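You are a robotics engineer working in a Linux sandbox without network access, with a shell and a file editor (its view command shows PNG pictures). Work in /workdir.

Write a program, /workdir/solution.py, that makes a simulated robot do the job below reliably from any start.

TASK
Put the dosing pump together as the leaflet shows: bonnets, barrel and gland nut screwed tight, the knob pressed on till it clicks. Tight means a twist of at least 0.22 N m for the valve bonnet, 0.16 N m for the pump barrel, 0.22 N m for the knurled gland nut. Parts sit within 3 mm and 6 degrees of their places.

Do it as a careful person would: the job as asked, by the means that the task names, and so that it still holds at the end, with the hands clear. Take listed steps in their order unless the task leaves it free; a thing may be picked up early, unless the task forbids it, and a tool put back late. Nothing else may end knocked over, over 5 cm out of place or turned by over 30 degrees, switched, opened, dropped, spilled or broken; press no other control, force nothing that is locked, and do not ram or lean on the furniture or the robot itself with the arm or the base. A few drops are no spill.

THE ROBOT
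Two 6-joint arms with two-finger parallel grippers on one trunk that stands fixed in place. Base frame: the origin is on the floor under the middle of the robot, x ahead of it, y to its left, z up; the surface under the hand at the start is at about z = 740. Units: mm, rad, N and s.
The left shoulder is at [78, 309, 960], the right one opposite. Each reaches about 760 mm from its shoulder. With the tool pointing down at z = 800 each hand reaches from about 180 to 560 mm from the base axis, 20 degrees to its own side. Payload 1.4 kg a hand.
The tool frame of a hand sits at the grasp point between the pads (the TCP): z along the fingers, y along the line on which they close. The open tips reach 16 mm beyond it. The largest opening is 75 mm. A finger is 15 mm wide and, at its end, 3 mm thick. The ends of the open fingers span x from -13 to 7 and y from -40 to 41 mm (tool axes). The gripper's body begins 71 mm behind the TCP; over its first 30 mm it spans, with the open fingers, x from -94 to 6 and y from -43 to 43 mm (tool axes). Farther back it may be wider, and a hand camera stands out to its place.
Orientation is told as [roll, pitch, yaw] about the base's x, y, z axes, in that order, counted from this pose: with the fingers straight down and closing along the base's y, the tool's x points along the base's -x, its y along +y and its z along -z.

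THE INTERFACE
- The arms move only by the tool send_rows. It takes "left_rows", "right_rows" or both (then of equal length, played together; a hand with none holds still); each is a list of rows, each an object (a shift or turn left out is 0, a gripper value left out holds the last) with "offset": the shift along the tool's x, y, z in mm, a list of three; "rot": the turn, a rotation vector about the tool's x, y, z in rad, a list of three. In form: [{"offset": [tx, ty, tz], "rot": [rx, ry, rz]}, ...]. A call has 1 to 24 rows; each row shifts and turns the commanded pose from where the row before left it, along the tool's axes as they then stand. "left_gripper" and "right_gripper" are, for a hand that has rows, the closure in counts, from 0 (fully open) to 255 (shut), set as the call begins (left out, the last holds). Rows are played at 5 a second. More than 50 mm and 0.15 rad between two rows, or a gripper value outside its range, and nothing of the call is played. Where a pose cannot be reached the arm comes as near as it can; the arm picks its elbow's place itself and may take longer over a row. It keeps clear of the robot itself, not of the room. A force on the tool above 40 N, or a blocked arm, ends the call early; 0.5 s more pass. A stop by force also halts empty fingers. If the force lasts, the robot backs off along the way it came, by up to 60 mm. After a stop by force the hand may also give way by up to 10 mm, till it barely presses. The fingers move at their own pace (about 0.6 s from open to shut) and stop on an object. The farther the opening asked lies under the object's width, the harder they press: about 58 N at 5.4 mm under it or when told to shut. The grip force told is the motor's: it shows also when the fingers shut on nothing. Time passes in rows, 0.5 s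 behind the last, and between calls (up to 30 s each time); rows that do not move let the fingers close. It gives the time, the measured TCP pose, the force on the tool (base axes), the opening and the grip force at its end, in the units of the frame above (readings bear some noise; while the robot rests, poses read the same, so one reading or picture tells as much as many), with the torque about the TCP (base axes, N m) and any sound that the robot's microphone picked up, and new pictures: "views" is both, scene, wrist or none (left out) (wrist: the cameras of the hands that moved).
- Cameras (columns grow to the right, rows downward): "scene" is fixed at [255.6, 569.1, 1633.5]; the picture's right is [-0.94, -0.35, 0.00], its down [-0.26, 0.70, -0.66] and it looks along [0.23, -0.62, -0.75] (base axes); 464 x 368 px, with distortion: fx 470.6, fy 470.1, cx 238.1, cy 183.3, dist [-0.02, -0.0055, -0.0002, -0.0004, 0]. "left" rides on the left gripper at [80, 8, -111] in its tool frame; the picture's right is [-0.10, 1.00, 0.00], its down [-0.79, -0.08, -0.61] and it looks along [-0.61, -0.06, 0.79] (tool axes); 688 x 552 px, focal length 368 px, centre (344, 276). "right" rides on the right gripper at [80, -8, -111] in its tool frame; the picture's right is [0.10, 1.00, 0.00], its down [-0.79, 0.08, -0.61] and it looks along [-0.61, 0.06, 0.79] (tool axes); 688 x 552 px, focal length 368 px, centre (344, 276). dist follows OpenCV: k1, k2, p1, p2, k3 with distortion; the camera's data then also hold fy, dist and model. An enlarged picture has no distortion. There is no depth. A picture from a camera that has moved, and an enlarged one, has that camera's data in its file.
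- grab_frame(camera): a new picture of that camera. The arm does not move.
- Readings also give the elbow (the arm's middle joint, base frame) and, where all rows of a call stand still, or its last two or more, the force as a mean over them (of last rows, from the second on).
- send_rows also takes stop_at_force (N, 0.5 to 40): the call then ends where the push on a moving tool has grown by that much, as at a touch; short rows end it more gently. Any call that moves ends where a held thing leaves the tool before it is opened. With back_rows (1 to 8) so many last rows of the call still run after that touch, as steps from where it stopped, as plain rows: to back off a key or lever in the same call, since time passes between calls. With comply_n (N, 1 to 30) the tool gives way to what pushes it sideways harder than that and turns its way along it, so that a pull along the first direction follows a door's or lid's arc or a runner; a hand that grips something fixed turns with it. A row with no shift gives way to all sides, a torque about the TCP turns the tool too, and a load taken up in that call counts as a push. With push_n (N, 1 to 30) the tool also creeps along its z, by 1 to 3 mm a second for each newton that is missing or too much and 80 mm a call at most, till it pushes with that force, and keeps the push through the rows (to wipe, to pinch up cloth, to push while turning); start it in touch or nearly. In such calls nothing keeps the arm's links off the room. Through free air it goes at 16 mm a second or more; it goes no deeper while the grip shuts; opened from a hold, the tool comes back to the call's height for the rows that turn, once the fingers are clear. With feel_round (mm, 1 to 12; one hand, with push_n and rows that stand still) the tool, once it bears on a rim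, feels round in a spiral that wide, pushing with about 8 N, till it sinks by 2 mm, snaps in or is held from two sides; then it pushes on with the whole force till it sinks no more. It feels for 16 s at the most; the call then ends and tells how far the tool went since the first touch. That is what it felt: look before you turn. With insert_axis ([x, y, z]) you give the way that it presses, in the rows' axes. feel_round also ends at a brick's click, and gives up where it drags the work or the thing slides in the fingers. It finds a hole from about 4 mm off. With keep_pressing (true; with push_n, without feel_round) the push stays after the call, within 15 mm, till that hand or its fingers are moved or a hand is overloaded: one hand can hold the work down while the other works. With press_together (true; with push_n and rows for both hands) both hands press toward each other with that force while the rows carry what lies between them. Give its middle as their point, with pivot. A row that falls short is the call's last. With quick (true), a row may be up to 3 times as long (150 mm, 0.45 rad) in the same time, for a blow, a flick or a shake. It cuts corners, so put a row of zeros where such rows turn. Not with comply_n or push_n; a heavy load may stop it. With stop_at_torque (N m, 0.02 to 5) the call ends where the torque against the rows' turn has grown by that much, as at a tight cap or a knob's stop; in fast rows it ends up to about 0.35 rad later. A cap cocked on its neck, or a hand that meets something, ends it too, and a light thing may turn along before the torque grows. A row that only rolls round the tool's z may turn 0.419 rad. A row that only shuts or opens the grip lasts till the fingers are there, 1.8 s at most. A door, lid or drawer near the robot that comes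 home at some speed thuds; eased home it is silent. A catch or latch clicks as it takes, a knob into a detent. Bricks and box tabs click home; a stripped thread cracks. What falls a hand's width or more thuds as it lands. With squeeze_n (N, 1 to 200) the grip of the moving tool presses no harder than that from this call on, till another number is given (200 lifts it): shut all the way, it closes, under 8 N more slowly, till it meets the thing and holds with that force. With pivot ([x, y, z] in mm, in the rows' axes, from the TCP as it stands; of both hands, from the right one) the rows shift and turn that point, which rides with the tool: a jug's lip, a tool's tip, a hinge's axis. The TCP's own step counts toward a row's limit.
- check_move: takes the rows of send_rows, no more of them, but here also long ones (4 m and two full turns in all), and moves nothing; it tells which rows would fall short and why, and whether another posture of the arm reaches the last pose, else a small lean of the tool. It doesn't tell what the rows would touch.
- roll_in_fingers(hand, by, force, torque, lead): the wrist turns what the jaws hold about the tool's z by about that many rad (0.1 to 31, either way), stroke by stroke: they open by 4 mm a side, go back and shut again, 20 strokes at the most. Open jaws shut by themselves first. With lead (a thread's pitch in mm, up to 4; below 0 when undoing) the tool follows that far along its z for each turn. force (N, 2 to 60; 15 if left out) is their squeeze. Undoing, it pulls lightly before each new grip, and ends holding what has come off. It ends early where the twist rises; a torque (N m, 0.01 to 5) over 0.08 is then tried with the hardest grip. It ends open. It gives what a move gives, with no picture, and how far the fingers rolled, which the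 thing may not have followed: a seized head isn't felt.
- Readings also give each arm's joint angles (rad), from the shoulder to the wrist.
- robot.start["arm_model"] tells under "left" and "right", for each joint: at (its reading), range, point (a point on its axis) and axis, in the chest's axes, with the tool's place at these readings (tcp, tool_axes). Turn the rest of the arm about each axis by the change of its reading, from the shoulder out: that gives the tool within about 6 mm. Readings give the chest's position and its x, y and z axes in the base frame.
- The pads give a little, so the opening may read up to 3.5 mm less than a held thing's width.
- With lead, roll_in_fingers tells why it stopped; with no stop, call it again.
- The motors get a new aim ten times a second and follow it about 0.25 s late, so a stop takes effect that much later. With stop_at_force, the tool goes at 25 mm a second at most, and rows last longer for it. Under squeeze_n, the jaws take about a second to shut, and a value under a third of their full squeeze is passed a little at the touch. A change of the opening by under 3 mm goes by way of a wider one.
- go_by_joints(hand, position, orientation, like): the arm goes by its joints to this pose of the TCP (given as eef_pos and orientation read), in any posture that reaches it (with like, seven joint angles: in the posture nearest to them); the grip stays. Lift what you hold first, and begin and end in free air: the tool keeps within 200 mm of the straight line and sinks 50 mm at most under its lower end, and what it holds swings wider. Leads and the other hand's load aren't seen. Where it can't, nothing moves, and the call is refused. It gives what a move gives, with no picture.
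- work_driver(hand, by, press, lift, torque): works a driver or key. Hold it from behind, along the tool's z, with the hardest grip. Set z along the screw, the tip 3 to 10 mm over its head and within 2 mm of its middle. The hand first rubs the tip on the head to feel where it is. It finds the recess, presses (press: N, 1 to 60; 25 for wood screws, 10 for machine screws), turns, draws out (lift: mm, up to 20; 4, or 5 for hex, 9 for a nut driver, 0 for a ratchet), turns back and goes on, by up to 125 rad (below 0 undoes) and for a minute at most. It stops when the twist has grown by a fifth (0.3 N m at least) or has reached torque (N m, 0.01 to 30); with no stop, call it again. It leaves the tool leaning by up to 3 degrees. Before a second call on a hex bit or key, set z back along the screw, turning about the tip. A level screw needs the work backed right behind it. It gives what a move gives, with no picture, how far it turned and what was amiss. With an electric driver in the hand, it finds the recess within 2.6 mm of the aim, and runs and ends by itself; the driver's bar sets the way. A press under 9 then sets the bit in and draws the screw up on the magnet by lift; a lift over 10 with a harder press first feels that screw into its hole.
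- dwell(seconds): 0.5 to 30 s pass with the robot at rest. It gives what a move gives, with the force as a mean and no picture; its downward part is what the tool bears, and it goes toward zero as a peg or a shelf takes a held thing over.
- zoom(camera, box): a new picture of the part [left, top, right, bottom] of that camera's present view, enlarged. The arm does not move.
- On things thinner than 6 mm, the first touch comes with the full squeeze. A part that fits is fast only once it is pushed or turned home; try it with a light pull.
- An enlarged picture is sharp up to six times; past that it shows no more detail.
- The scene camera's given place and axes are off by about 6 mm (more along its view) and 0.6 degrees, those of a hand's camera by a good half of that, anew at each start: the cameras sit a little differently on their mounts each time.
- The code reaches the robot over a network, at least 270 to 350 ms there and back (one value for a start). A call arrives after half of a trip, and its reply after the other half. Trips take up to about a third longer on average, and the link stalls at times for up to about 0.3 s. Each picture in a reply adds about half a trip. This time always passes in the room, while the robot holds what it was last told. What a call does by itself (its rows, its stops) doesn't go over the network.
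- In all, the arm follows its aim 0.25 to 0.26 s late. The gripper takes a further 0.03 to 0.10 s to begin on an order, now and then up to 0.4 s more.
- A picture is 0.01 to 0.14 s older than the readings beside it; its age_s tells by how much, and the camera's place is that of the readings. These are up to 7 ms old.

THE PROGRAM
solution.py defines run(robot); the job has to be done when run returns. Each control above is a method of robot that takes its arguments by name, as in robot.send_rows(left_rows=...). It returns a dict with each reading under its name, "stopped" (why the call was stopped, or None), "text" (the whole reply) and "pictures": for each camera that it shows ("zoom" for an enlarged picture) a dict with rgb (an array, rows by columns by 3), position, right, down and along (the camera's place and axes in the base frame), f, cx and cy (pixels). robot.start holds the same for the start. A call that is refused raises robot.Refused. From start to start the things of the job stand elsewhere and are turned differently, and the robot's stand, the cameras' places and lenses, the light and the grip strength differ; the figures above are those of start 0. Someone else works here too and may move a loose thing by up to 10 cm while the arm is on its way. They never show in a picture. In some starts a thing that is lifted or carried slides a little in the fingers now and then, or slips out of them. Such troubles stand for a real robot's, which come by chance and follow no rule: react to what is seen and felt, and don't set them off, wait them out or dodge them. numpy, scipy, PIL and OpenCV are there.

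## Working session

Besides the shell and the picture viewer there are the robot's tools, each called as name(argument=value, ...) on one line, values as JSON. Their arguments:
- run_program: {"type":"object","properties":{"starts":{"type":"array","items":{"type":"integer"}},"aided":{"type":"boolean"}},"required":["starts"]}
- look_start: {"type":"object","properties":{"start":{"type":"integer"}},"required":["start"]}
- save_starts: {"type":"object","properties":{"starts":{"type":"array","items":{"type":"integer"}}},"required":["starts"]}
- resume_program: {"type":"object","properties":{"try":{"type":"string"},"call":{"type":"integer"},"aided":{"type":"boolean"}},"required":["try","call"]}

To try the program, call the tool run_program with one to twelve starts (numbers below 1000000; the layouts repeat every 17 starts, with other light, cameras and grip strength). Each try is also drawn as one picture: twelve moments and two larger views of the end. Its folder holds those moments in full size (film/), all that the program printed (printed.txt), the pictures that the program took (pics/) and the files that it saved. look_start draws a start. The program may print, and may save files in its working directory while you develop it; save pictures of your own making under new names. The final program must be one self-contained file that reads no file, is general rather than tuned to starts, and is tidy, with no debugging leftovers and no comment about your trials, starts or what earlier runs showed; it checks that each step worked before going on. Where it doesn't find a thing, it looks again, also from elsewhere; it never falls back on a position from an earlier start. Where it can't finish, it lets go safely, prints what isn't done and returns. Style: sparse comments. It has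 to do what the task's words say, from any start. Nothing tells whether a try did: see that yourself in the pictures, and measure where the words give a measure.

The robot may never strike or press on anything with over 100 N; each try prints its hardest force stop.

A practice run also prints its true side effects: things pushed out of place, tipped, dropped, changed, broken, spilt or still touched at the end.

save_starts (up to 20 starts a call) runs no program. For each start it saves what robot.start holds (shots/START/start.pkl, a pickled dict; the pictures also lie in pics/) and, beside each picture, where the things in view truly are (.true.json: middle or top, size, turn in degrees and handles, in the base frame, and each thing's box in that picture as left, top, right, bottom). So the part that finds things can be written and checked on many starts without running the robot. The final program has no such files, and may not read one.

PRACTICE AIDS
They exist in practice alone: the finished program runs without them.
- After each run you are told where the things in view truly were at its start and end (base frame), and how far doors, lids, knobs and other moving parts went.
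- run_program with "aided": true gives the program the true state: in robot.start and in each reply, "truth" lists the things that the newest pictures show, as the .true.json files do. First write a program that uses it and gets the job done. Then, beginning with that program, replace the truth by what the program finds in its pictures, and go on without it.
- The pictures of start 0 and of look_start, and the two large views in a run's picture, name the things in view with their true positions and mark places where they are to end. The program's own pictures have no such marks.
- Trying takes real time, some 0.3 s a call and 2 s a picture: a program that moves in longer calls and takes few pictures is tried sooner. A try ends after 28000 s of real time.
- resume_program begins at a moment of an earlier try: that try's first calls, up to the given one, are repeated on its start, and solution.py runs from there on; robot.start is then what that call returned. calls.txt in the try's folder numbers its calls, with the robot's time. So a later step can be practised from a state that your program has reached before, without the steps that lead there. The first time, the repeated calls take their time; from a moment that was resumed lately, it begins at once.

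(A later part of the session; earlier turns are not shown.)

```bash
cd /workdir && cat src/arm.py src/plan.py
```

```text
# How far each joint trails its command while it moves.
FRICTION = rad([.37, 1.2, .7, .72, .68, .62])
STIFFNESS = np.array([75, 75, 75, 10, 10, 10])
WEIGHT = {"bonnet": 1.75, "barrel": 1.75, "nut": 1.75, "piston": 1.4}
ROW_SHIFT, ROW_TURN = 48, 0.145


class Trouble(Exception):
    """A step didn't work out."""


class Stopped(Trouble):
    """The robot ended a move early."""


class Misheld(Trouble):
    """The load has to be set down and taken anew."""


class Lost(Trouble):
    """A part isn't where it should be; it was last known at `place`."""

    def __init__(self, kind, place, why):
        super().__init__(f"the {kind} {why}")
        self.kind, self.place = kind, place


def steps_between(A, B, shift, turn):
    angle = rotvec(A[:3, :3].T @ B[:3, :3])
    n = int(np.ceil(max(norm(B[:3, 3] - A[:3, 3]) / shift, norm(angle) / turn, 1e-6)))
    t = np.arange(1, n + 1)[:, None] / n
    return pose(A[:3, :3] @ rot(t * angle), A[:3, 3] + t * (B[:3, 3] - A[:3, 3]))


class Arm:
    def __init__(self, robot, world, hand):
        self.robot, self.world, self.hand = robot, world, hand
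        self.rig = Rig(world, robot.start, hand)
        self.chain, self.side = self.rig.chain, 1 if hand == "left" else -1
        self.load, self.tilt, self.clicked, self.barred = None, np.zeros(3), False, []
        self.sense, self.command, self.table = np.zeros(6), None, np.array([80., 108, 139])
        self.note(robot.start)

    def note(self, reply):
        self.reply, self.q = reply, self.chain.ik(read_pose(reply, self.hand))[0]
        self.width = reply[self.hand + "_gripper_width"]
        self.clicked |= any(line.startswith("heard") and ("snap" in line or "click" in line) for line in reply.get("text", "").split("\n"))

    @property
    def pose(self):
        return self.rig.tool(self.q, self.sense)

    def anchor(self):
        """Rows are steps from the commanded pose; a move by the joints makes that pose known."""
        T = shifted(self.chain.fk(self.q), 2 * UP)
        angles = Rotation.from_matrix(T[:3, :3] @ DOWN).as_euler("xyz")
        self.command = self.chain.fk(self.q)
        with suppress(self.robot.Refused):
            self.note(self.robot.go_by_joints(hand=self.hand, position=T[:3, 3].tolist(), orientation=angles.tolist(),
                                              like=self.reply[self.hand + "_joint angles"]))
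            self.command = T

    def send(self, commands=(), still=1, opening=None, **options):
        """Play commanded joint angles, one to a row."""
        if self.command is None and len(commands):
            self.anchor()
        rows = []
        low, high = self.chain.range.T
        for goal in self.chain.fk(np.clip(np.reshape(commands, (-1, 6)), low + .01, high - .01)):
            for T in steps_between(self.command, goal, ROW_SHIFT, ROW_TURN):
                step = inv(self.command) @ T
                rows.append({"offset": step[:3, 3].tolist(), "rot": rotvec(step[:3, :3]).tolist()})
                self.command = T
        rows += [{}] * still
        if opening is not None:
            options[self.hand + "_gripper"] = int(round(255 * (1 - np.clip(opening / 75, 0, 1))))
        views = options.pop("views", "none")
        for part in np.array_split(np.arange(len(rows)), [*range(len(rows) % 24 or 24, len(rows), 24)]):
            last = part[-1] == len(rows) - 1
            self.note(self.robot.send_rows(**{self.hand + "_rows": [rows[i] for i in part]}, **options,
                                           views=views if last else "none"))
            stopped = self.reply["stopped"] or "out of reach" in self.reply["text"]
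            if stopped:
                log("STOP", self.reply["stopped"], [line for line in self.reply["text"].split("\n") if "reach" in line])
                self.barred += [self.q] * (not self.reply["stopped"])
                self.command = self.chain.fk(self.q) if "is now the measured one" in self.reply["text"] else None
            if self.load is not None and (self.width < 4 or "left the tool" in str(stopped)):
                load, self.load = self.load, None
                raise Lost(load.shape.kind, apply(self.pose, load.middle), "fell from the fingers")
            if stopped:
                raise Stopped(f"the {self.hand} arm was stopped: {self.reply['stopped'] or 'out of reach'}")

    def lag(self, q):
        """How far the joints trail their commands, from friction and under the load's weight."""
        if self.load is None:
            return self.sense * FRICTION
        return self.sense * FRICTION - WEIGHT.get(self.load.shape.kind, 0) * self.rig.levers(q, self.load.middle) / STIFFNESS

    def lead(self, path, play=rad(.08)):
        """Commands that draw the joints along a path in spite of their lag."""
        commands, before = [], self.q
        for q in path:
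            self.sense = np.clip(self.sense + (q - before) / play, -1, 1)
            commands.append(q + self.lag(q))
            before = q
        return np.array(commands)

    def push(self, force):
        """Press the load straight down, by commanding the soft joints beyond where they stand."""
        goal = self.q + self.sense * FRICTION + force * self.rig.levers(self.q, self.load.middle) / STIFFNESS
        self.send(np.linspace(self.q + self.lag(self.q) + self.trim, goal, 5)[1:], still=3)

    def paced(self, path, speed, final):
        """A joint path in steps of `speed` mm to a row that shorten to `final` at its end."""
        path = np.vstack([self.q, path])
        T = self.chain.fk(path)
        turns = norm(rotvec(T[:-1, :3, :3].transpose(0, 2, 1) @ T[1:, :3, :3]), axis=1)
        way = np.r_[0, np.cumsum(np.maximum(norm(np.diff(T[:, :3, 3], axis=0), axis=1), 300 * turns) + 1e-6)]
        left, step = [0], final
        while left[-1] < way[-1]:
            left.append(left[-1] + step)
            step = min(speed, 1.6 * step, max(speed / 3, (way[-1] - left[-1]) / 2))
        marks = way[-1] * (1 - np.array(left[-2::-1]) / left[-1])
        return np.stack([np.interp(marks, way, joint) for joint in path.T], 1)

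    def follow(self, path, speed=40, final=4, **options):
        self.send(self.lead(self.paced(path, speed, final)), **options)

    @property
    def trim(self):
        """By how much the joints trail their commands more than was expected."""
        return np.zeros(6) if self.command is None else self.chain.ik(self.command)[0] - self.q - self.lag(self.q)

    @property
    def foot(self):
        return PINCH if self.load is None else self.load.middle - self.load.axis * self.load.shape.height / 2

    def tipped(self, T, tilt):
        R, foot = rot(tilt), apply(T, self.foot)
        return pose(R @ T[:3, :3], foot + R @ (T[:3, 3] - foot))

    def lean_in(self, T):
        """A small tilt that, dying out on the way down from a pose, keeps every joint moving: none then sticks."""
        tilts = np.stack(np.meshgrid(*[rad([-2.5, 0, 2.5])] * 3), -1).reshape(-1, 3)
        end = self.rig.joints(shifted(T, -RUN_UP * UP))[0]
        plain, moves = end - self.rig.joints(T)[0], end - self.rig.joints(self.tipped(T, tilts))[0]
        against = np.abs(plain) * (plain * moves < 0)
        return tilts[((np.abs(moves) / [.4, 1, .8, 1, 1, 1]).min(1) - 3 * against.sum(1)).argmax()]

    def carry_on(self, goals, speed, trim=None, **options):
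        """Go on through true poses with the trim that the joints need now, or needed on such a way before."""
        trim = self.trim if trim is None else trim
        path = np.vstack([self.line(goal, start) for start, goal in zip([self.pose] + goals, goals)])
        self.send(self.lead(self.paced(path, speed, 1), rad(.3)) + trim, **options)

    def line(self, T, start=None):
        """Joint angles along the straight way to a true pose."""
        return self.rig.joints(steps_between(self.pose if start is None else start, T, 3, .02), self.sense)[0]

    def look(self, box=None):
        """A picture from the hand camera at rest; with a box, an enlarged part of it."""
        if box is None:
            picture = self.robot.grab_frame(camera=self.hand)["pictures"][self.hand]
        else:
            picture = self.robot.zoom(camera=self.hand, box=[int(n) for n in box])["pictures"]["zoom"]
        return self.develop(picture)

    def develop(self, picture):
        pixels = picture["rgb"][::4, ::4].reshape(-1, 3).astype(float)
        blue = pixels[(pixels[:, 2] > 1.35 * pixels[:, 0]) & (pixels[:, 2] > 60)]
        if len(blue) > .1 * len(pixels):
            self.table = np.median(blue, 0)
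        view = View(picture["rgb"], picture["f"], np.array([picture["cx"], picture["cy"]]) - .5,
                    np.ones(picture["rgb"].shape[:2], np.uint8), self.table)
        view.free &= mask_fingers(view, inv(self.rig.mount), self.width, 1.2)
        q = self.chain.ik(camera_pose(picture) @ inv(self.rig.told_mount))[0]
        return Look(self.rig, q, self.sense.copy(), view)

    def glance(self):
        """The picture that came with the last move."""
        return self.develop(self.reply["pictures"][self.hand])

    def close_up(self, points, margin=8):
        """An enlarged picture of these points of the world."""
        lens = self.robot.start["pictures"][self.hand]
        h, w = lens["rgb"].shape[:2]
        P = apply(inv(self.pose @ self.rig.mount), points)
        uv = P[:, :2] / P[:, 2:] * lens["f"] + [lens["cx"], lens["cy"]]
        half = np.ptp(uv, axis=0) / 2 + margin * lens["f"] / P[:, 2].min()
        half = np.array([w, h]) * np.clip((half / [w, h]).max(), 1 / 12, .5)
        middle = np.clip((uv.min(0) + uv.max(0)) / 2, half, [w, h] - half)
        return self.look(np.round(np.r_[middle - half, middle + half]))

    def find_fingers(self):
        """Place the camera on the hand by what it shows of the open fingers."""
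        view = self.close_up(apply(self.pose, finger_edges(self.width)[0]), 14).view
        view.free[2:-2, 2:-2] = 1
        tool, score = fit_fingers(view, inv(self.rig.told_mount), 75)
        if score > .6:
            self.rig.finger_mount = inv(tool)
        return score > .6


# Where the fingertips end above a part's bottom, and the width between the pads there.
GRIP = {"seat": (10, 28), "poppet": (15, 19), "spring": (4, 14), "ring": (1.8, 39), "bush": (8.5, 38), "bonnet": (29, 30),
        "barrel": (42, 40), "nut": (14, 50), "piston": (68, 12), "knob": (7, 26)}
# The tilt from which a part still falls back on its bottom, and the tilt with which it lies on its side.
TIPPING = {"seat": .25, "spring": .3, "ring": .5, "bush": .4, "bonnet": .3, "barrel": .28, "nut": .4, "piston": .14, "knob": .35}
LYING = {"bonnet": 1.8, "barrel": 1.66, "piston": 1.69}
PINCH, RUN_UP, HOVER = np.array([0, 0, 9.0]), 20, 15
TURNS, LEANS = rad(np.arange(-115, 116, 5.)), rad(np.r_[-40, -37, -34, -30:45:5, 43:60:2, 62, 65])
Load = namedtuple("Load", "shape middle axis")


def box_points(low, high, step):
    grid = np.stack(np.meshgrid(*[np.linspace(a, b, int((b - a) / step) + 2) for a, b in zip(low, high)]), -1).reshape(-1, 3)
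    return grid[((grid == low) | (grid == high)).any(1)]


BODY = np.vstack([box_points([-92, -44, -100], [6, 44, -64], 14), box_points([-80, -40, -200], [-8, 40, -100], 25),
                  box_points([0, -12, -132], [80, 12, -116], 20),
                  apply(pose(rot([0, -.66, 0]), [80, 0, -111]), box_points([-12, -21, -23], [12, 21, 0], 14))])

# The hand as the robot sees it when it keeps clear of itself: middles and radii.
BALLS = np.array([[-21, 0, -16.5, 47], [-38, 0, -68, 71], [-44, 0, -166, 38], [90, 0, -112, 19]])


@lru_cache
def hand_points(width):
    """Points on the hand, in the tool's frame."""
    points = []
    for z in (15, 11, 6, 0, -7, -14, -22, -30, -40, -52, -62):
        near, far, thick = (np.interp(-z, -FINGER[:, 0], FINGER[:, k]) for k in (1, 2, 3))
        points += [(x, side * (width / 2 + y), z) for x in np.linspace(near, far, 3 + int(z < 0) + int(z < -25))
                   for y in (0, thick) for side in (1, -1)]
    return np.vstack([points, BODY])


def part_points(shape, middle, axis):
    x, a = unit(np.cross(axis, [.3, .5, .2])), np.arange(10)[:, None] * np.pi / 5
    circle = np.cos(a) * x + np.sin(a) * np.cross(axis, x)
    return np.vstack([middle + (z - shape.height / 2) * axis + r * circle for r, z in shape.hull])


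def outline(arm, opening):
    """Points on the hand and on its load."""
    return np.vstack([hand_points(opening)] + ([] if arm.load is None else [part_points(*arm.load)]))


def screened(C, place, solids):
    """Whether another part is in the line of sight from each of these cameras to a place."""
    line = place + np.linspace(.05, .8, 30)[:, None] * (C[..., None, :3, 3] - place)
    near = [solid for solid in solids if isinstance(solid, Thing) and 10 < norm(level(solid.middle - place)) < 200]
    return np.any([solid.distance(line).min(-1) < 2 for solid in near], 0)


def clearances(T, points, solids):
    """The gaps at each tool pose between the points and the table and each solid; more is asked far from the tips."""
    P, extra = apply(T, points), .07 * np.clip(norm((points - PINCH)[:, ::2], axis=1) - 8, 0, 80)
    gaps = [(P[..., 2] - TABLE - extra).min(-1)]
    for solid in solids:
        near = np.abs(P - solid.middle).max(-1) < solid.size + 30
        if near.any():
            gap = np.full(near.shape, 99.)
            gap[near] = solid.distance(P[near])
            gaps.append((gap - extra).min(-1))
    return np.array(gaps)


def crowding(T, points, solids):
    gaps = clearances(T, points, solids)
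    return np.where(gaps > 0, np.maximum(4 / (gaps.clip(0) + .7) - .25, 0), np.inf).sum(0)


def body_gap(arm, q):
    """How far the hand is from the beam that the arms stand on and from the arm's own foot."""
    def outside(*d):
        return norm(np.maximum(d, 0), axis=0) + np.minimum(np.max(d, 0), 0) - BALLS[:, 3]

    x, y, z = np.moveaxis(apply(arm.chain.fk(q), BALLS[:, :3]), -1, 0)
    foot = np.hypot(x - arm.chain.base[0], y - arm.chain.base[1])
    return np.minimum(outside(x - 162, np.abs(y) - 435, z - 848), outside(foot - 60, z - 1010)).min(-1)


def strain(arm, T):
    """The joint angles for tool poses, and a cost that grows toward the arm's limits and is infinite past them."""
    q, stretch = arm.rig.joints(T)
    low, high = arm.chain.range.T
    true = q + np.maximum(arm.rig.bend(q, 0), 0)
    room, gap = np.degrees(np.minimum(q - low, high - true).min(-1)), body_gap(arm, q)
    stretch = np.maximum(stretch, np.cos((q[..., 2] - arm.chain.zero[2]) / 2))
    cost = 3 * ramp(stretch, .9, .995) ** 2 + 2 * ramp(room, 10, 1.5) ** 2 + 4 * ramp(gap, 35, 0) ** 2
    cost += ramp(abs(q[..., 4] - np.pi / 2), .3, 1.3) + sum(5 * ramp(norm(q - barred, axis=-1), .4, .1) for barred in arm.barred)
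    return q, np.where((room > 1.5) & (stretch < .995) & (gap > 0), cost, np.inf)


def held(shape, lean, tips, tilt=0):
    """A part between the fingers when they lean so far and it is tilted so far; their tips end `tips` above its bottom."""
    def reach(slant):
        slant = min(abs(slant), 1.2)
        return 6 * np.cos(slant) + 5.8 * np.sin(slant)

    axis, vertical = attitude(0, lean + tilt)[2], attitude(0, lean)[2]
    middle = (shape.height / 2 - tips - reach(lean + tilt)) * axis
    return Load(shape, PINCH + middle - max(0, middle @ vertical + reach(lean) + 1.8 - shape.rest(tilt)) * vertical, axis)


def at_the_tips(load, lean):
    """The same grip, but higher up and with the part further out, for a little more reach."""
    return load._replace(middle=load.middle + np.array([4, 0, -2.5]) @ attitude(0, lean))


def slant(load):
    """The lean of the fingers at which the load is upright."""
    return np.arctan2(-load.axis[0], -load.axis[2])


def carrying(load, middle, heading, tilt=0):
    """Tool poses that hold a load with its middle there and its top tilted so far toward the heading."""
    forward = unit(np.cross([0, 1, 0], load.axis))
    R = rot(np.multiply.outer(heading, UP)) @ rot([0, tilt, 0]) @ np.array([forward, np.cross(load.axis, forward), load.axis])
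    return pose(R, middle - R @ load.middle)


def bearing(v):
    return np.arctan2(v[1], v[0])


def effort(arm, T, rise, widths, solids):
    """The cost of coming down to each tool pose from `rise` above it."""
    cost = np.max([strain(arm, shifted(T, height * UP))[1] for height in (0, rise, rise + RUN_UP)], 0)
    ok = np.isfinite(cost)
    if ok.any():
        points = np.vstack([hand_points(width) for width in widths])
        cost[ok] += np.max([crowding(shifted(T[ok], height * UP), points, solids) for height in (0, 10, rise)], 0)
    return cost


def best_heading(arm, load, middle, rise, widths, solids, tilt=0, turns=TURNS):
    """The cheapest heading to come down on a place, and its cost."""
    headings = bearing(middle[:2] - arm.chain.base) + turns
    T = carrying(load, middle, headings, tilt)
    cost = effort(arm, T, rise, widths, solids) + .1 * np.abs(np.sin(turns))
    cost += 1.2 * screened(shifted(T @ arm.rig.mount, rise * UP), middle, solids)
    return cost.min(), headings[cost.argmin()]


def widest_stroke(arm, load, middle, rise, width, solids):
    """The headings between which the hand can swing furthest round a part."""
    headings = bearing(middle[:2] - arm.chain.base) + TURNS
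    T = carrying(load, middle, headings)
    ok = strain(arm, T)[1] < 1.6
    if ok.any():
        ok[ok] = crowding(T[ok], hand_points(width), solids) < 1.6
    runs = np.flatnonzero(np.diff(np.r_[0, ok, 0])).reshape(-1, 2)
    low, high = max(runs, key=np.ptp, default=(0, 1))
    entry = effort(arm, T[low:high], rise, [width], solids) + .1 * np.arange(high - low)[::-1]
    return (headings[high - 1], headings[low], headings[low + entry.argmin()]) if np.isfinite(entry.min()) else (0, 0, 0)


def route(arm, goal, solids, opening):
    """A joint path to a tool pose, clear of the solids and as low as can be."""
    ends, points = np.array([arm.q, arm.rig.joints(goal)[0]]), np.vstack([hand_points(round(arm.width)), outline(arm, opening)])
    best, widest = None, -np.inf
    for height, pull in [(height, pull) for pull in (0, 70, 150) for height in (0, 800, 830, 860, 890, 920, 950, 990)]:
        vias = [ends[0], raised(arm, ends[0], height, pull), raised(arm, ends[1], height, pull), ends[1]]
        path = np.vstack([np.linspace(a, b, int(norm(b - a) / .02) + 2) for a, b in zip(vias, vias[1:])])
        T = arm.rig.tool(path)
        gaps = clearances(T, points, solids).min(0)
        wanted = np.min([np.full(len(T), 16)] + [min(gaps[k], 16) - 1.5 + .15 * norm(T[:, :3, 3] - T[k, :3, 3], axis=1) for k in (0, -1)], 0)
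        spare = (gaps - wanted).min() - 30 * np.isinf(strain(arm, T[5:-5])[1]).mean() if len(T) > 10 else (gaps - wanted).min()
        if spare > widest:
            best, widest = path, spare
        if spare > -.5:
            break
    if widest < -12:
        raise Trouble(f"the {arm.hand} hand finds no free way")
    return best


def raised(arm, q, height, pull):
    """The posture lifted to a height and drawn toward the shoulder, leaning more where the arm needs it."""
    T = arm.rig.tool(q)
    out = unit(np.r_[T[:2, 3] - arm.chain.base, 0])
    pull = min(pull, max(0, norm(T[:2, 3] - arm.chain.base) - 330))
    place = T[:3, 3] + max(0, height - T[2, 3]) * UP - pull * out
    if norm(place - T[:3, 3]) < 1:
        return q
    options, cost = strain(arm, pose(rot(np.multiply.outer(rad(np.arange(0, 40, 3.)), np.cross(out, UP))) @ T[:3, :3], place))
    return options[(cost + .15 * np.arange(len(cost))).argmin()] if np.isfinite(cost).any() else q
```

```bash
cd /workdir && cat src/scene.py src/dev.py ex13.py
```

```text
COUNT = {"nut": 1, "barrel": 1, "bush": 1, "ring": 1, "knob": 1, "piston": 1, "boss": 1, "bonnet": 2, "seat": 2,
         "poppet": 2, "port": 2, "spring": 2}
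DECK, SPACING = 779.75, 78.0


def quality(view, sight):
    edges, paint, halo = view.scores(sight.shape, sight.middle[None], sight.axis, 200)[0]
    return sight.score + .3 * edges + .3 * paint - (0 if sight.shape.paint == "grey" else .3 * halo)


class Scene(World):
    def __init__(self):
        super().__init__()
        self.things, self.boxes, self.screws = [], [], []
        self.mat = self.leaflet = self.tray = None

    def of(self, kind):
        return [thing for thing in self.things if thing.kind == kind]

    def loose(self, kind):
        return [thing for thing in self.of(kind) if thing.loose]

    def forget(self, thing):
        self.things.remove(thing)

    def unhidden(self, look, thing, lower=0):
        """A test of which points about the thing's middle, in the camera's axes, have nothing before them."""
        C, middle = look.camera, thing.middle
        start = max(1, -lower)
        way, tests = unit(C[:3, 3] - middle), []
        for solid in self.things + self.boxes:
            along = (solid.middle - middle) @ way
            if solid is not thing and norm(solid.middle - middle - max(along, 0) * way) < solid.size + thing.size:
                reach = solid.size + thing.size
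                tests.append((solid, np.arange(max(start, along - reach), along + reach, 1 + solid.size / 40)[:, None]))

        def clear(P):
            P = (P @ C[:3, :3].T + middle)[..., None, :]
            rays = unit(C[:3, 3] - P)
            return np.all([solid.distance(P + steps * rays).min(-1, initial=1) > .2 for solid, steps in tests], 0)
        return clear

    def locate(self, look, thing, slack):
        """Look for a thing round the place where the picture should show it."""
        C, shape = look.camera, thing.shape
        middle, axis, clear = apply(inv(C), thing.middle), thing.axis @ C[:3, :3], self.unhidden(look, thing)
        if middle[2] < 40 or not look.view.shows(look.view.pixel(middle + shape.radius * ROSE)).any():
            return None
        if thing.kind == "spring":
            if look.view.f / middle[2] < 2:
                return None
            return fit_coil(look.view, middle, axis, slack, lambda P: clear(P - middle))
        if slack > 2:
            coarse = look.view.reduced(middle[2], 1)
            grid = np.linspace(-slack, slack, int(min(slack, 25)) * 2 + 1)
            places = middle + np.stack(np.meshgrid(grid, grid, 0), -1).reshape(-1, 3)
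            middle = places[merit(shape, coarse.scores(shape, places, axis, 90)).argmax()]
        sight = look.view.reduced(middle[2], 2).refine(shape, middle, axis, 2, clear=clear)
        return look.view.reduced(middle[2], 5).refine(shape, sight.middle, axis, .4, clear=clear)

    def discover(self, look, view, shape, floor, axes, count, trust):
        """Sights of parts that rest on a floor with one of these axes; `trust` is how much size and tilt may be off."""
        C, guesses = look.camera, []
        up, view = C[2, :3], view.reduced(C[2, 3] - floor - shape.height / 2, 1.2)

        def region(P):
            P = apply(C, P)
            borne = np.any([box.distance(P * [1, 1, 0] + (floor - 25) * UP) < 8 for box in self.boxes], 0)
            return self.in_workspace(P) & (floor == floor_of(shape.kind) or borne)

        for axis in axes:
            drop, axis = C[2, 3] - floor - shape.rest(np.arccos(axis[2])), axis @ C[:3, :3]
            guesses += [(value, middle, axis, drop) for value, middle in candidates(view, shape, up, drop, axis, count, region)]
        for _, middle, axis, drop in sorted(guesses, key=lambda guess: -guess[0])[:count + len(axes) // 3]:
            sight = view.refine(shape, middle, axis, 3, tilt=trust / 2 if len(axes) == 1 else .15, depth=trust / 2)
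            off = np.hypot(-sight.middle @ up / drop - 1, norm(sight.axis - axis) / 2 * (len(axes) == 1)) / trust
            yield sight._replace(score=quality(view, sight) - .04 * off ** 2)

    def settle(self, look, sight):
        """Add a part in whatever pose it has, resting on what is under it."""
        C, shape = look.camera, sight.shape
        middle, axis = apply(C, sight.middle), C[:3, :3] @ sight.axis
        if shape.kind in ("spring", "ring") and axis[2] < 0:
            axis = -axis
        axis = UP if axis[2] > .97 else axis
        places = middle + np.arange(-25, 25, .5)[:, None] * unit(middle - C[:3, 3])
        points = places[:, None] + part_points(shape, np.zeros(3), axis)
        gaps = np.min([points[..., 2] - TABLE] + [solid.distance(points) for solid in self.boxes + self.things], 0).min(1)
        middle = places[(np.abs(gaps) + .15 * norm(places - middle, axis=1)).argmin()]
        floors = [z for z in (TABLE, TABLE + 3, TABLE + 8, TABLE + 18, DECK) if abs(z + shape.height / 2 - middle[2]) < 1.5]
        thing = self.thing(shape, middle, axis, floors[0] if axis is UP and floors else None, 1.5)
        self.things.append(thing)
        self.see(look, thing, sight)
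        self.solve()
        return thing

    def in_workspace(self, P, margin=40):
        inside = (P[..., 0] > 155) & (P[..., 0] < 900) & (np.abs(P[..., 1]) < 900)
        if self.mat is not None and P.size:
            inside &= sample(self.mat, Plan.cell(P)) < margin
        if self.leaflet is None:
            return inside
        x, y, _ = np.moveaxis(apply(inv(self.leaflet), P), -1, 0)
        return inside & ((x < -10) | (np.abs(y) > 215))

    def match(self, look, sights):
        """The largest set of pairs of a known thing and a sight that one error of the camera explains."""
        pairs = [(thing, sight) for sight in sights for thing in self.of(sight.shape.kind)]
        if not pairs:
            return []
        r, J, A = self.residuals(look, pairs)
        S = J @ self.covariance @ J.T + A @ A.T + 2 * block_diag(*[sight.covariance for _, sight in pairs])

        def cost(chosen):
            i = (6 * np.array(chosen)[:, None] + np.arange(6)).ravel()
            return r[i] @ np.linalg.solve(S[np.ix_(i, i)], r[i])

        best, most = [], 0
        for first in range(len(pairs)):
            chosen = [first]
            while True:
                free = [k for k, (thing, sight) in enumerate(pairs)
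                        if all(thing is not pairs[j][0] and sight is not pairs[j][1] for j in chosen)]
                least, k = min([(cost(chosen + [k]), k) for k in free], default=(np.inf, 0))
                if least > cost(chosen) + 25:
                    break
                chosen.append(k)
            value = 30 * len(chosen) - cost(chosen) + .3 * cost([first])
            if value > most:
                best, most = chosen, value
        return [pairs[k] for k in best]

    def sights_in(self, look, trust):
        found = [sight for kind in COUNT if kind != "spring"
                 for sight in self.discover(look, look.view, SHAPES[kind], floor_of(kind), [UP], COUNT[kind] + 2, trust)]
        sights = []
        for sight in sorted(found, key=lambda s: -s.score - .15 * (s.shape.kind == "piston")):
            if sight.score > .82 and all(norm(np.cross(unit(sight.middle), s.middle)) > .8 * s.shape.radius for s in sights):
                sights.append(sight)
        return sights

    def take_in(self, look, sights):
        """Match what a wide picture shows with the things known so far; the rest is new."""
        pairs = self.match(look, sights)
        for sight in sights:
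            if all(sight is not other for _, other in pairs):
                self.things.append(self.thing(sight.shape, apply(look.camera, sight.middle), UP, floor_of(sight.shape.kind)))
                pairs.append((self.things[-1], sight))
        for thing, sight in pairs:
            self.see(look, thing, sight)
            thing.evidence += sight.score - .8
        self.solve()

    def make_sense(self, looks):
        """Find the things twice: the first round also corrects the cameras' places, the second relies on them."""
        for trust in (.08, .03):
            todo = [(look, self.sights_in(look, trust)) for look in looks]
            for look in looks:
                look.sights = []
            self.things, self.looks = [], []
            self.solve(1)
            while todo:
                k = np.argmax([100 * len(self.match(look, sights)) + len(sights) for look, sights in todo])
                self.take_in(*todo.pop(k))
            self.find_furniture(looks)
        self.choose()
        for look in looks:
            look.sights = [(thing, sight) for thing, sight in look.sights if thing in self.things]
        self.looks = [look for look in looks if look.sights]
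        for look in looks:
            self.track(look)
        self.find_furniture(looks)

    def choose(self):
        """Keep the best of each kind, and the three ports that lie in a row."""
        found, self.things = self.things, []
        bosses, ports = ([thing for thing in found if thing.kind == kind] for kind in ("boss", "port"))
        rows = [(b.middle[:2], p.middle[:2]) for b in bosses for p in ports]
        rows += [((p.middle[:2] + q.middle[:2]) / 2, p.middle[:2]) for p in ports for q in ports]
        rows = [(b, p, 2 * b - p) for b, p in rows if abs(norm(p - b) - SPACING) < 5]
        if rows:
            row = max(rows, key=lambda row: sum(t.evidence for t in bosses + ports for p in row if norm(t.middle[:2] - p) < 7))
            for kind, p in zip(("boss", "port", "port"), row):
                self.things.append(self.thing(SHAPES[kind], np.r_[p, DECK + SHAPES[kind].height / 2], UP, DECK, 3))
        for thing in sorted(found, key=lambda t: -t.evidence):
            apart = all(norm((thing.middle - t.middle)[:2]) > .8 * (thing.shape.radius + t.shape.radius) for t in self.things)
            if thing.floor == TABLE and apart and len(self.of(thing.kind)) < COUNT[thing.kind] and self.in_workspace(thing.middle):
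                self.things.append(thing)

    def track(self, look):
        """Correct the places of the camera and of the known things by a picture."""
        for thing in sorted(self.things, key=lambda t: -t.size):
            slack = np.clip(3 * self.doubt(look, thing), 5 if thing.loose and thing.kind != "spring" else 1.5, 25)
            sight = None if look.shows(thing) else self.locate(look, thing, slack)
            if sight is None:
                continue
            off = norm(np.cross(unit(sight.middle), apply(inv(look.camera), thing.middle)))
            spare = sight.score - LEAST.get(thing.kind, .5) + .04 - .2 * ramp(off, 1, 7)
            log("      track", thing.kind, sight.score, round(self.mismatch(look, thing, sight)), sight.middle - apply(inv(look.camera), thing.middle))
            if spare > .1 and thing.loose and not look.sights and self.mismatch(look, thing, sight) > 30 and look.spread is Rig.WOBBLE:
                look.spread = 3 * Rig.WOBBLE
            if spare > 0 and self.mismatch(look, thing, sight) < 60:
                self.see(look, thing, sight)
                if thing.axis is not UP:
                    thing.axis = look.camera[:3, :3] @ sight.axis
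        self.solve()

    def in_plain_view(self, look, thing):
        P = apply(inv(look.camera), part_points(thing.shape, thing.middle, thing.axis))
        middle = apply(inv(look.camera), thing.middle)
        return 60 < middle[2] < 400 and np.mean(look.view.shows(look.view.pixel(P)) & self.unhidden(look, thing)(P - middle)) > .9

    def strays(self, look, shape, anyhow):
        """Sights of a part where nothing is known to be, the best first: upright on the table, or lying anyhow."""
        view = View(look.view.rgb, look.view.f, look.view.centre, look.view.free, look.view.table)
        for thing, sight in look.sights:
            view.hide(thing.shape, sight.middle, sight.axis)
        poses = [(TABLE, [UP])]
        if anyhow:
            poses = [(floor, axes) for floor in (TABLE, TABLE + 20, DECK, DECK + 22) for axes in ([UP], shape.fallen())]
        found = [sight for floor, axes in poses for sight in self.discover(look, view, shape, floor, axes, 3, .04)]
        known = [(apply(inv(look.camera), t.middle), t.shape.radius) for t in self.things if t.loose or t.shape is shape]
        sights = []
        for sight in sorted(found, key=lambda s: -s.score):
            if sight.score > .72 and all(norm(np.cross(unit(sight.middle), middle)) > .8 * radius for middle, radius in known):
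                sights.append(sight)
        return sights

    def find_furniture(self, looks):
        """The leaflet, the pump's body and the tray beside it, as obstacles."""
        plan, along = Plan(looks), np.linspace(-195, 195, 27)
        self.leaflet = plan.fit([("white", [(x, y) for x in (4, 14) for y in along]),
                                 ("table", [(x, y) for x in (-4, -14) for y in along]),
                                 ("table", [(0, y) for y in (-240, -220, 220, 240)] * 2)])
        self.mat, self.boxes, self.screws = plan.mat(), [], []
        if self.leaflet is not None:
            self.boxes.append(Box(self.leaflet @ pose(rot(rad([0, 27, 0])), [103, 0, 115]), [40, 210, 152]))
        if self.pump is not None:
            tops = CORNERS * [88, 50, 0]
            trays = [self.pump @ pose(np.eye(3), corner * [270, 19.5, 0]) for corner in CORNERS]
            self.tray = max(trays, key=lambda T: plan.read("black", apply(T, np.r_[tops, .9 * tops, 1.1 * tops])).mean())
            self.boxes += [Box(self.tray, [107, 65, 3]), Box(self.tray, [88, 50, 18]), Box(self.pump, [130, 46, 8]),
                           Box(self.pump, [104, 30, DECK - TABLE])]
            self.screws = np.r_[apply(self.tray, CORNERS * [98, 57, 0] + 6 * UP), apply(self.pump, CORNERS * [123, 38, 0] + 11 * UP)]

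    @property
    def pump(self):
        if len(self.of("port")) == 2 and len(self.of("boss")) == 1:
            a, b = (port.middle for port in self.of("port"))
            return pose(rot(np.arctan2(*(a - b)[1::-1]) * UP), np.r_[(a + b)[:2] / 2, TABLE])

    def glints(self, looks):
        """Places where a spring may be, the likeliest first."""
        places, values = [], []
        for look in looks:
            C, view = look.camera, look.view
            up, drop = C[2, :3], C[2, 3] - TABLE - 12
            for value, middle in candidates(view, SHAPES["spring"], up, drop, up, 14, lambda P: self.in_workspace(apply(C, P))):
                p = apply(C, middle)
                ray = p + np.arange(-10, 150, 3.)[:, None] * unit(C[:3, 3] - p)
                if all(thing.distance(ray).min() > 3 for thing in self.things) and all(norm(ray - s, axis=1).min() > 7 for s in self.screws):
                    places.append(p)
                    values.append(value * (1 if self.in_workspace(p, 3) and p[0] < 750 else .4))
        places, values = np.reshape(places, (-1, 3)), np.array(values)
        near = norm(places[:, None] - places, axis=-1) < 12
        support = (near @ values ** 2) ** .5
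        return [places[near[i]].mean(0) for i in peaks(places, support, 14, 12, 0)]


class Plan:
    """The table from above, in colour classes, as the pictures show it."""
    CORNER, CELL = np.array([60., -960]), 1.5

    def __init__(self, looks):
        cells = np.stack(np.meshgrid(np.arange(680), np.arange(1280), indexing="ij"), -1)
        P = np.float32(np.concatenate([self.CORNER + cells * self.CELL, np.full((680, 1280, 1), TABLE + 1.5)], -1))
        sums, count = dict.fromkeys(("white", "black", "table"), 0), 1e-3
        for look in looks:
            T = np.float32(inv(look.camera))
            Q = P @ T[:3, :3].T + T[:3, 3]
            uv = look.view.pixel(Q)
            weight = look.view.shows(uv) * (Q[..., 2] > 0) * (300 / norm(Q, axis=-1)) ** 4
            count = count + weight
            for name in sums:
                sums[name] = sums[name] + weight * cv2.remap(look.view.maps[name], np.float32(uv), None, cv2.INTER_LINEAR)
        self.maps = {name: np.float32((total + 3e-4) / count) for name, total in sums.items()}

    @classmethod
    def cell(cls, P):
        return ((P[..., :2] - cls.CORNER) / cls.CELL)[..., ::-1]

    def read(self, name, P):
        return sample(self.maps[name], self.cell(P))

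    def mat(self):
        """How far each place is outside the mat that the parts stand on."""
        points = cv2.findNonZero(cv2.erode(np.uint8(self.maps["table"] > .7), np.ones((21, 21))))
        if points is not None:
            off = cv2.fillConvexPoly(np.ones_like(self.maps["table"], np.uint8), cv2.convexHull(points), 0)
            return (cv2.distanceTransform(off, cv2.DIST_L2, 3) - cv2.distanceTransform(1 - off, cv2.DIST_L2, 3)) * self.CELL

    def fit(self, pattern):
        """The pose on the table at which each group of points shows its colour class, if there is one."""
        best, spans, counts = np.array([650., 0, 0]), np.array([300, 600, 1.3]), (41, 61, 27)
        for blur in (5, 2, 1, .5):
            grid = best + np.stack(np.meshgrid(*[np.linspace(-s, s, n) for s, n in zip(spans, counts)]), -1).reshape(-1, 3)
            at, turned, score = np.complex64(grid[:, 0] + 1j * grid[:, 1]), np.complex64(np.exp(1j * grid[:, 2])), 0
            for name, points in pattern:
                image = cv2.GaussianBlur(self.maps[name], (0, 0), blur)
                for x, y in points:
                    p = (at + turned * complex(x, y) - complex(*self.CORNER)) / self.CELL
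                    score = score + sample(image, np.stack([p.imag, p.real], -1))
            best, spans, counts = grid[score.argmax()], 3 * spans / np.subtract(counts, 1), (13, 13, 13)
        if score.max() > .6 * sum(len(points) for _, points in pattern):
            return pose(rot(best[2] * UP), np.r_[best[:2], TABLE])


def level(v):
    return np.r_[v[:2], 0]


def floor_of(kind):
    return DECK if kind in ("port", "boss") else TABLE


ROSE = np.array([[0, 0, 0], [1, 0, 0], [0, 1, 0], [-1, 0, 0], [0, -1, 0]])
CORNERS = np.array([[1, 1, 0], [1, -1, 0], [-1, -1, 0], [-1, 1, 0]])
LEAST = {"spring": .36, "bonnet": .43, "boss": .47, "rod": .45}
import pickle, time, traceback, os
np.set_printoptions(precision=2, suppress=True, linewidth=200)
DUMPS, ROBOT = [], []


def log(*a):
    with open("log.txt", "a") as f:
        print(len(ROBOT[0].log) - 1, *["%.2f" % x if isinstance(x, (float, np.floating)) else x for x in a], file=f)


class Logged:
    def __init__(self, robot):
        self.robot, self.start, self.Refused, self.log = robot, robot.start, robot.Refused, []
        self.keep("start", {}, robot.start)
        ROBOT.append(self)

    def keep(self, name, kw, r):
        e = {k: v for k, v in r.items() if k != "pictures"}
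        e["pictures"] = {c: dict({k: v for k, v in p.items() if k != "rgb"}, jpg=cv2.imencode(".jpg", p["rgb"][..., ::-1], [1, 97, cv2.IMWRITE_JPEG_SAMPLING_FACTOR, cv2.IMWRITE_JPEG_SAMPLING_FACTOR_444])[1]) for c, p in (r.get("pictures") or {}).items()}
        self.log.append((name, kw, e))

    def count(self):
        return len(self.log) - 1

    def save(self):
        pickle.dump(DUMPS, open("dumps.pkl", "wb"))
        pickle.dump(self.log, open("log.pkl", "wb"))

    def __getattr__(self, name):
        def call(**kw):
            r = getattr(self.robot, name)(**kw)
            self.keep(name, kw, r)
            return r
        return call


def _observe(self, arm, look, *a, _plain=Cell.observe, **kw):
    i = len(ROBOT[0].log) - 1
    _plain(self, arm, look, *a, **kw)
    seen = [t for t, _ in look.sights]
    DUMPS.append(dict(i=i, hand=arm.hand, C=look.camera, M=arm.rig.mount, width=arm.width, table=look.view.table,
                      load=arm.load and (arm.load.shape.kind, *arm.load[1:]), boxes=[(b.T, b.half) for b in self.scene.boxes], errors=arm.rig.errors.copy(),
                      things=[(t.kind, t.middle.copy(), t.axis, t in seen) for t in self.scene.things], wobble=look.wobble))
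Cell.observe = _observe


import io, zlib, base64


def _named():
    g = globals()
    named = {k: v for k, v in g.items() if isinstance(v, type) and v.__module__ == __name__}
    named.update({"shape:" + k: v for k, v in SHAPES.items()}, UP=UP, WOBBLE=Rig.WOBBLE, STRAINED=Rig.STRAINED, robot=ROBOT[0])
    return named


def checkpoint(cell):
    ids = {id(v): k for k, v in _named().items()}
    class P(pickle.Pickler):
        def persistent_id(self, o):
            return "view" if isinstance(o, View) else ids.get(id(o))
    for arm in cell.arms:
        arm.reply = {k: v for k, v in arm.reply.items() if k != "pictures"}
    f = io.BytesIO()
    P(f).dump((cell, ROBOT[0].count(), {k: v for k, v in ROBOT[0].start.items() if k != "pictures"},
               {c: dict(p, rgb=p["rgb"] * 0) for c, p in ROBOT[0].start["pictures"].items()}))
    open("state_%d.pkl" % ROBOT[0].count(), "wb").write(zlib.compress(f.getvalue()))
    log("CHECKPOINT")


def restore(data):
    named = _named()
    class U(pickle.Unpickler):
        def persistent_load(self, k):
            return named.get(k)
    cell, n, start, pictures = U(io.BytesIO(zlib.decompress(data))).load()
    ROBOT[0].start = dict(start, pictures=pictures)
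    ROBOT[0].log = [("skip", {}, {"pictures": {}})] * n + ROBOT[0].log[:1]
    return cell


def truth(arm, name, near=None):
    found = [t for t in arm.reply.get("truth") or [] if name in t["name"]]
    if near is not None and found:
        found = [min(found, key=lambda t: norm(np.array(t["centre"][:2]) - near[:2]))]
    return [(t["centre"], t["yaw"], t["tilt"]) for t in found]
def run(robot):
    robot = Logged(robot); t0 = time.time()
    try:
        c = restore(STATE) if STATE else Assembly(robot)
        try:
            c.work() if STATE else c.assemble()
        except Trouble as trouble:
            log("GIVE UP", trouble)
        c.withdraw()
        print("left:", [k for k, _ in c.to_do()])
    except Exception:
        log(traceback.format_exc())
        print(traceback.format_exc()[-100:])
    finally:
        log("CPU", time.process_time(), time.time() - t0, __import__("resource").getrusage(0).ru_maxrss // 1000)
        robot.save()
```

```bash
cd /workdir && ls runs | tail -8; cat lg.sh; W=220 ./lg.sh 027_start20 228 262 "track|load"; W=220 ./lg.sh 027_start14 135 160 "track|load"
```

```text
025_start15
026_start14
026_start15
027_start0
027_start14
027_start15
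027_start20
027_start6
#!/bin/bash
awk -v a=$2 -v b=$3 '$1>=a && $1<=b' runs/$1/log.txt | grep -v "${4:-track}" | cut -c1-${W:-190} | sed 's/  */ /g; s/\[ /[/g'
228 shut 40.30 27.30 [0.3 -1.13 -3.53]
229 STOP stopped in row 4 (left hand): the torque grew by the amount asked; the commanded pose is now the measured one []
229 turn [88. 7.36] [2.08 -0.65 2.39] [-1.3, 0.3, 3.8] [-0.13, -0.61, -0.11]
230 turn [8.86 6.03] [-0.15 -0.14 0.64] [3.2, -1.2, 0.7] [0.27, 0.31, -0.04]
231 turn [9.86 7.11] [-0.64 -0.19 0.94] [-2.7, 0.9, 0.8] [-0.07, -0.34, 0.04]
232 turn [10.86 7.97] [-0.53 0.19 1. ] [-2.6, -0.4, 1.2] [0.05, -0.11, 0.08]
233 turn [11.86 8.72] [-0.33 0.33 1.03] [-2.5, 0.9, 0.8] [0.0, -0.14, 0.06]
234 turn [12.86 9.6 ] [-0.15 0.45 1.05] [-2.7, 0.3, 1.0] [-0.16, -0.21, 0.05]
235 turn [13.86 10.2 ] [-0.39 0.28 1.02] [-0.5, 0.2, -0.1] [0.05, 0.22, 0.07]
236 turn [14.86 11.68] [-0.52 0.34 0.9 ] [-2.3, 1.2, 1.7] [-0.21, -0.41, 0.09]
237 turn [102.86 97.87] [-1.31 -0.12 1.13] [-1.4, 1.9, 0.0] [0.0, 0.2, 0.09]
238 turn [190.86 186.83] [-0.35 1.2 0.39] [2.6, -1.4, 1.7] [0.04, 0.42, 0.02]
239 turn [230. 225.77] [-0.16 1.61 0.4 ] [2.2, -1.0, 1.4] [0.08, 0.21, 0.05]
243 shut 41.30 27.10 [-0.13 2.41 -2.92]
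244 turn [88. 82.92] [-0.95 -0.36 1.45] [-1.9, 0.6, 1.0] [0.01, -0.05, 0.03]
245 turn [176. 171.23] [-1.03 0.19 1.04] [2.3, -1.5, 2.8] [-0.04, 0.24, 0.08]
246 turn [230. 225.75] [-0.82 1.33 0.73] [1.3, -1.3, 1.4] [-0.05, 0.1, 0.06]
250 shut 41.30 27.20 [-0.33 2.17 -3.54]
251 turn [88. 84.68] [21.15 -1.35 1.49] [1.7, 1.2, 0.3] [0.05, 0.04, 0.02]
252 STOP stopped in row 1 (left hand): the held thing left the tool; the commanded pose is now the measured one []
252 turn [176. 84.82] [25.73 -2.17 1.67] [-0.4, -0.4, 1.0] [-0.01, 0.01, 0.02]
253 turn [86.32 85.34] [22.19 -4.66 1.37] [2.7, 0.1, 1.2] [0.07, 0.05, 0.05]
254 turn [87.32 86.13] [22.18 -4.62 1.36] [1.5, 0.8, -0.9] [-0.03, 0.05, 0.0]
255 turn [88.32 87.45] [22.22 -4.76 1.46] [1.9, 0.7, 0.0] [0.0, 0.0, 0.04]
256 turn [89.32 88.36] [22.18 -4.81 1.47] [1.1, 0.8, -0.5] [-0.06, -0.02, 0.03]
257 turn [90.32 89.22] [22.24 -4.76 1.48] [1.8, -0.2, -0.3] [0.03, 0.02, 0.04]
258 turn [91.32 90.41] [22.59 -4.91 1.7 ] [2.3, 0.0, 0.3] [0.02, 0.04, 0.05]
259 turn [92.32 91.2 ] [22.62 -5.11 1.8 ] [4.4, -0.9, 2.9] [0.0, 0.06, 0.07]
260 turn [180.32 180.01] [21.44 -17.71 3.69] [3.7, -4.6, -1.0] [0.11, 0.09, 0.1]
261 turn [230. 231.52] [6.55 -26.72 5.25] [1.3, -6.3, 0.7] [0.31, -0.08, 0.11]
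138 shut 40.30 26.20 [-1.25 2.83 -3.87]
139 turn [88. 86.7] [1.26 0.74 0.85] [-3.1, -0.8, 0.8] [0.01, -0.14, 0.05]
140 turn [176. 175.] [2. 0.07 1.05] [3.6, -0.8, 1.6] [-0.17, 0.22, 0.05]
141 turn [230. 229.76] [0.8 -1.33 0.72] [3.7, -0.5, 1.1] [-0.06, 0.34, 0.03]
145 shut 41.30 26.30 [-1.93 3.72 -4.6 ]
146 turn [88. 86.3] [1.27 1.34 1.24] [-0.6, -0.7, 1.8] [0.19, 0.25, 0.11]
147 turn [176. 174.48] [2.41 -0.34 0.93] [3.2, -0.2, 0.8] [0.05, -0.12, 0.03]
148 turn [230. 229.36] [0.94 -1.83 0.7 ] [0.7, -1.5, 1.8] [0.02, -0.04, 0.05]
152 shut 41.40 26.80 [-1.78 3.73 -4.25]
153 STOP stopped in row 22 (left hand): the held thing left the tool; the commanded pose is now the measured one []
153 turn [88. 86.51] [21.3 11.52 1.41] [-0.3, 0.9, -0.2] [-0.05, 0.04, -0.02]
154 turn [88.01 86.68] [19.62 9.84 0.95] [3.8, 1.6, 3.3] [-0.05, 0.04, 0.02]
155 turn [89.01 87.81] [19.82 9.72 1.03] [0.0, 1.7, -1.0] [0.02, 0.01, 0.04]
156 turn [90.01 88.61] [19.7 9.8 1.03] [3.7, 1.4, 1.6] [-0.04, 0.04, 0.03]
157 turn [91.01 90.09] [19.92 9.68 1.01] [0.5, 1.9, 0.4] [-0.01, -0.02, 0.03]
158 turn [92.01 90.89] [19.8 9.66 1.02] [5.7, 1.7, 3.1] [0.02, 0.06, 0.06]
159 turn [93.01 91.58] [19.78 9.54 1.12] [1.7, 2.3, 0.8] [-0.05, 0.07, 0.06]
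160 turn [94.01 92.89] [19.88 9.52 1.11] [2.2, 1.8, 0.5] [-0.04, 0.05, 0.01]
```

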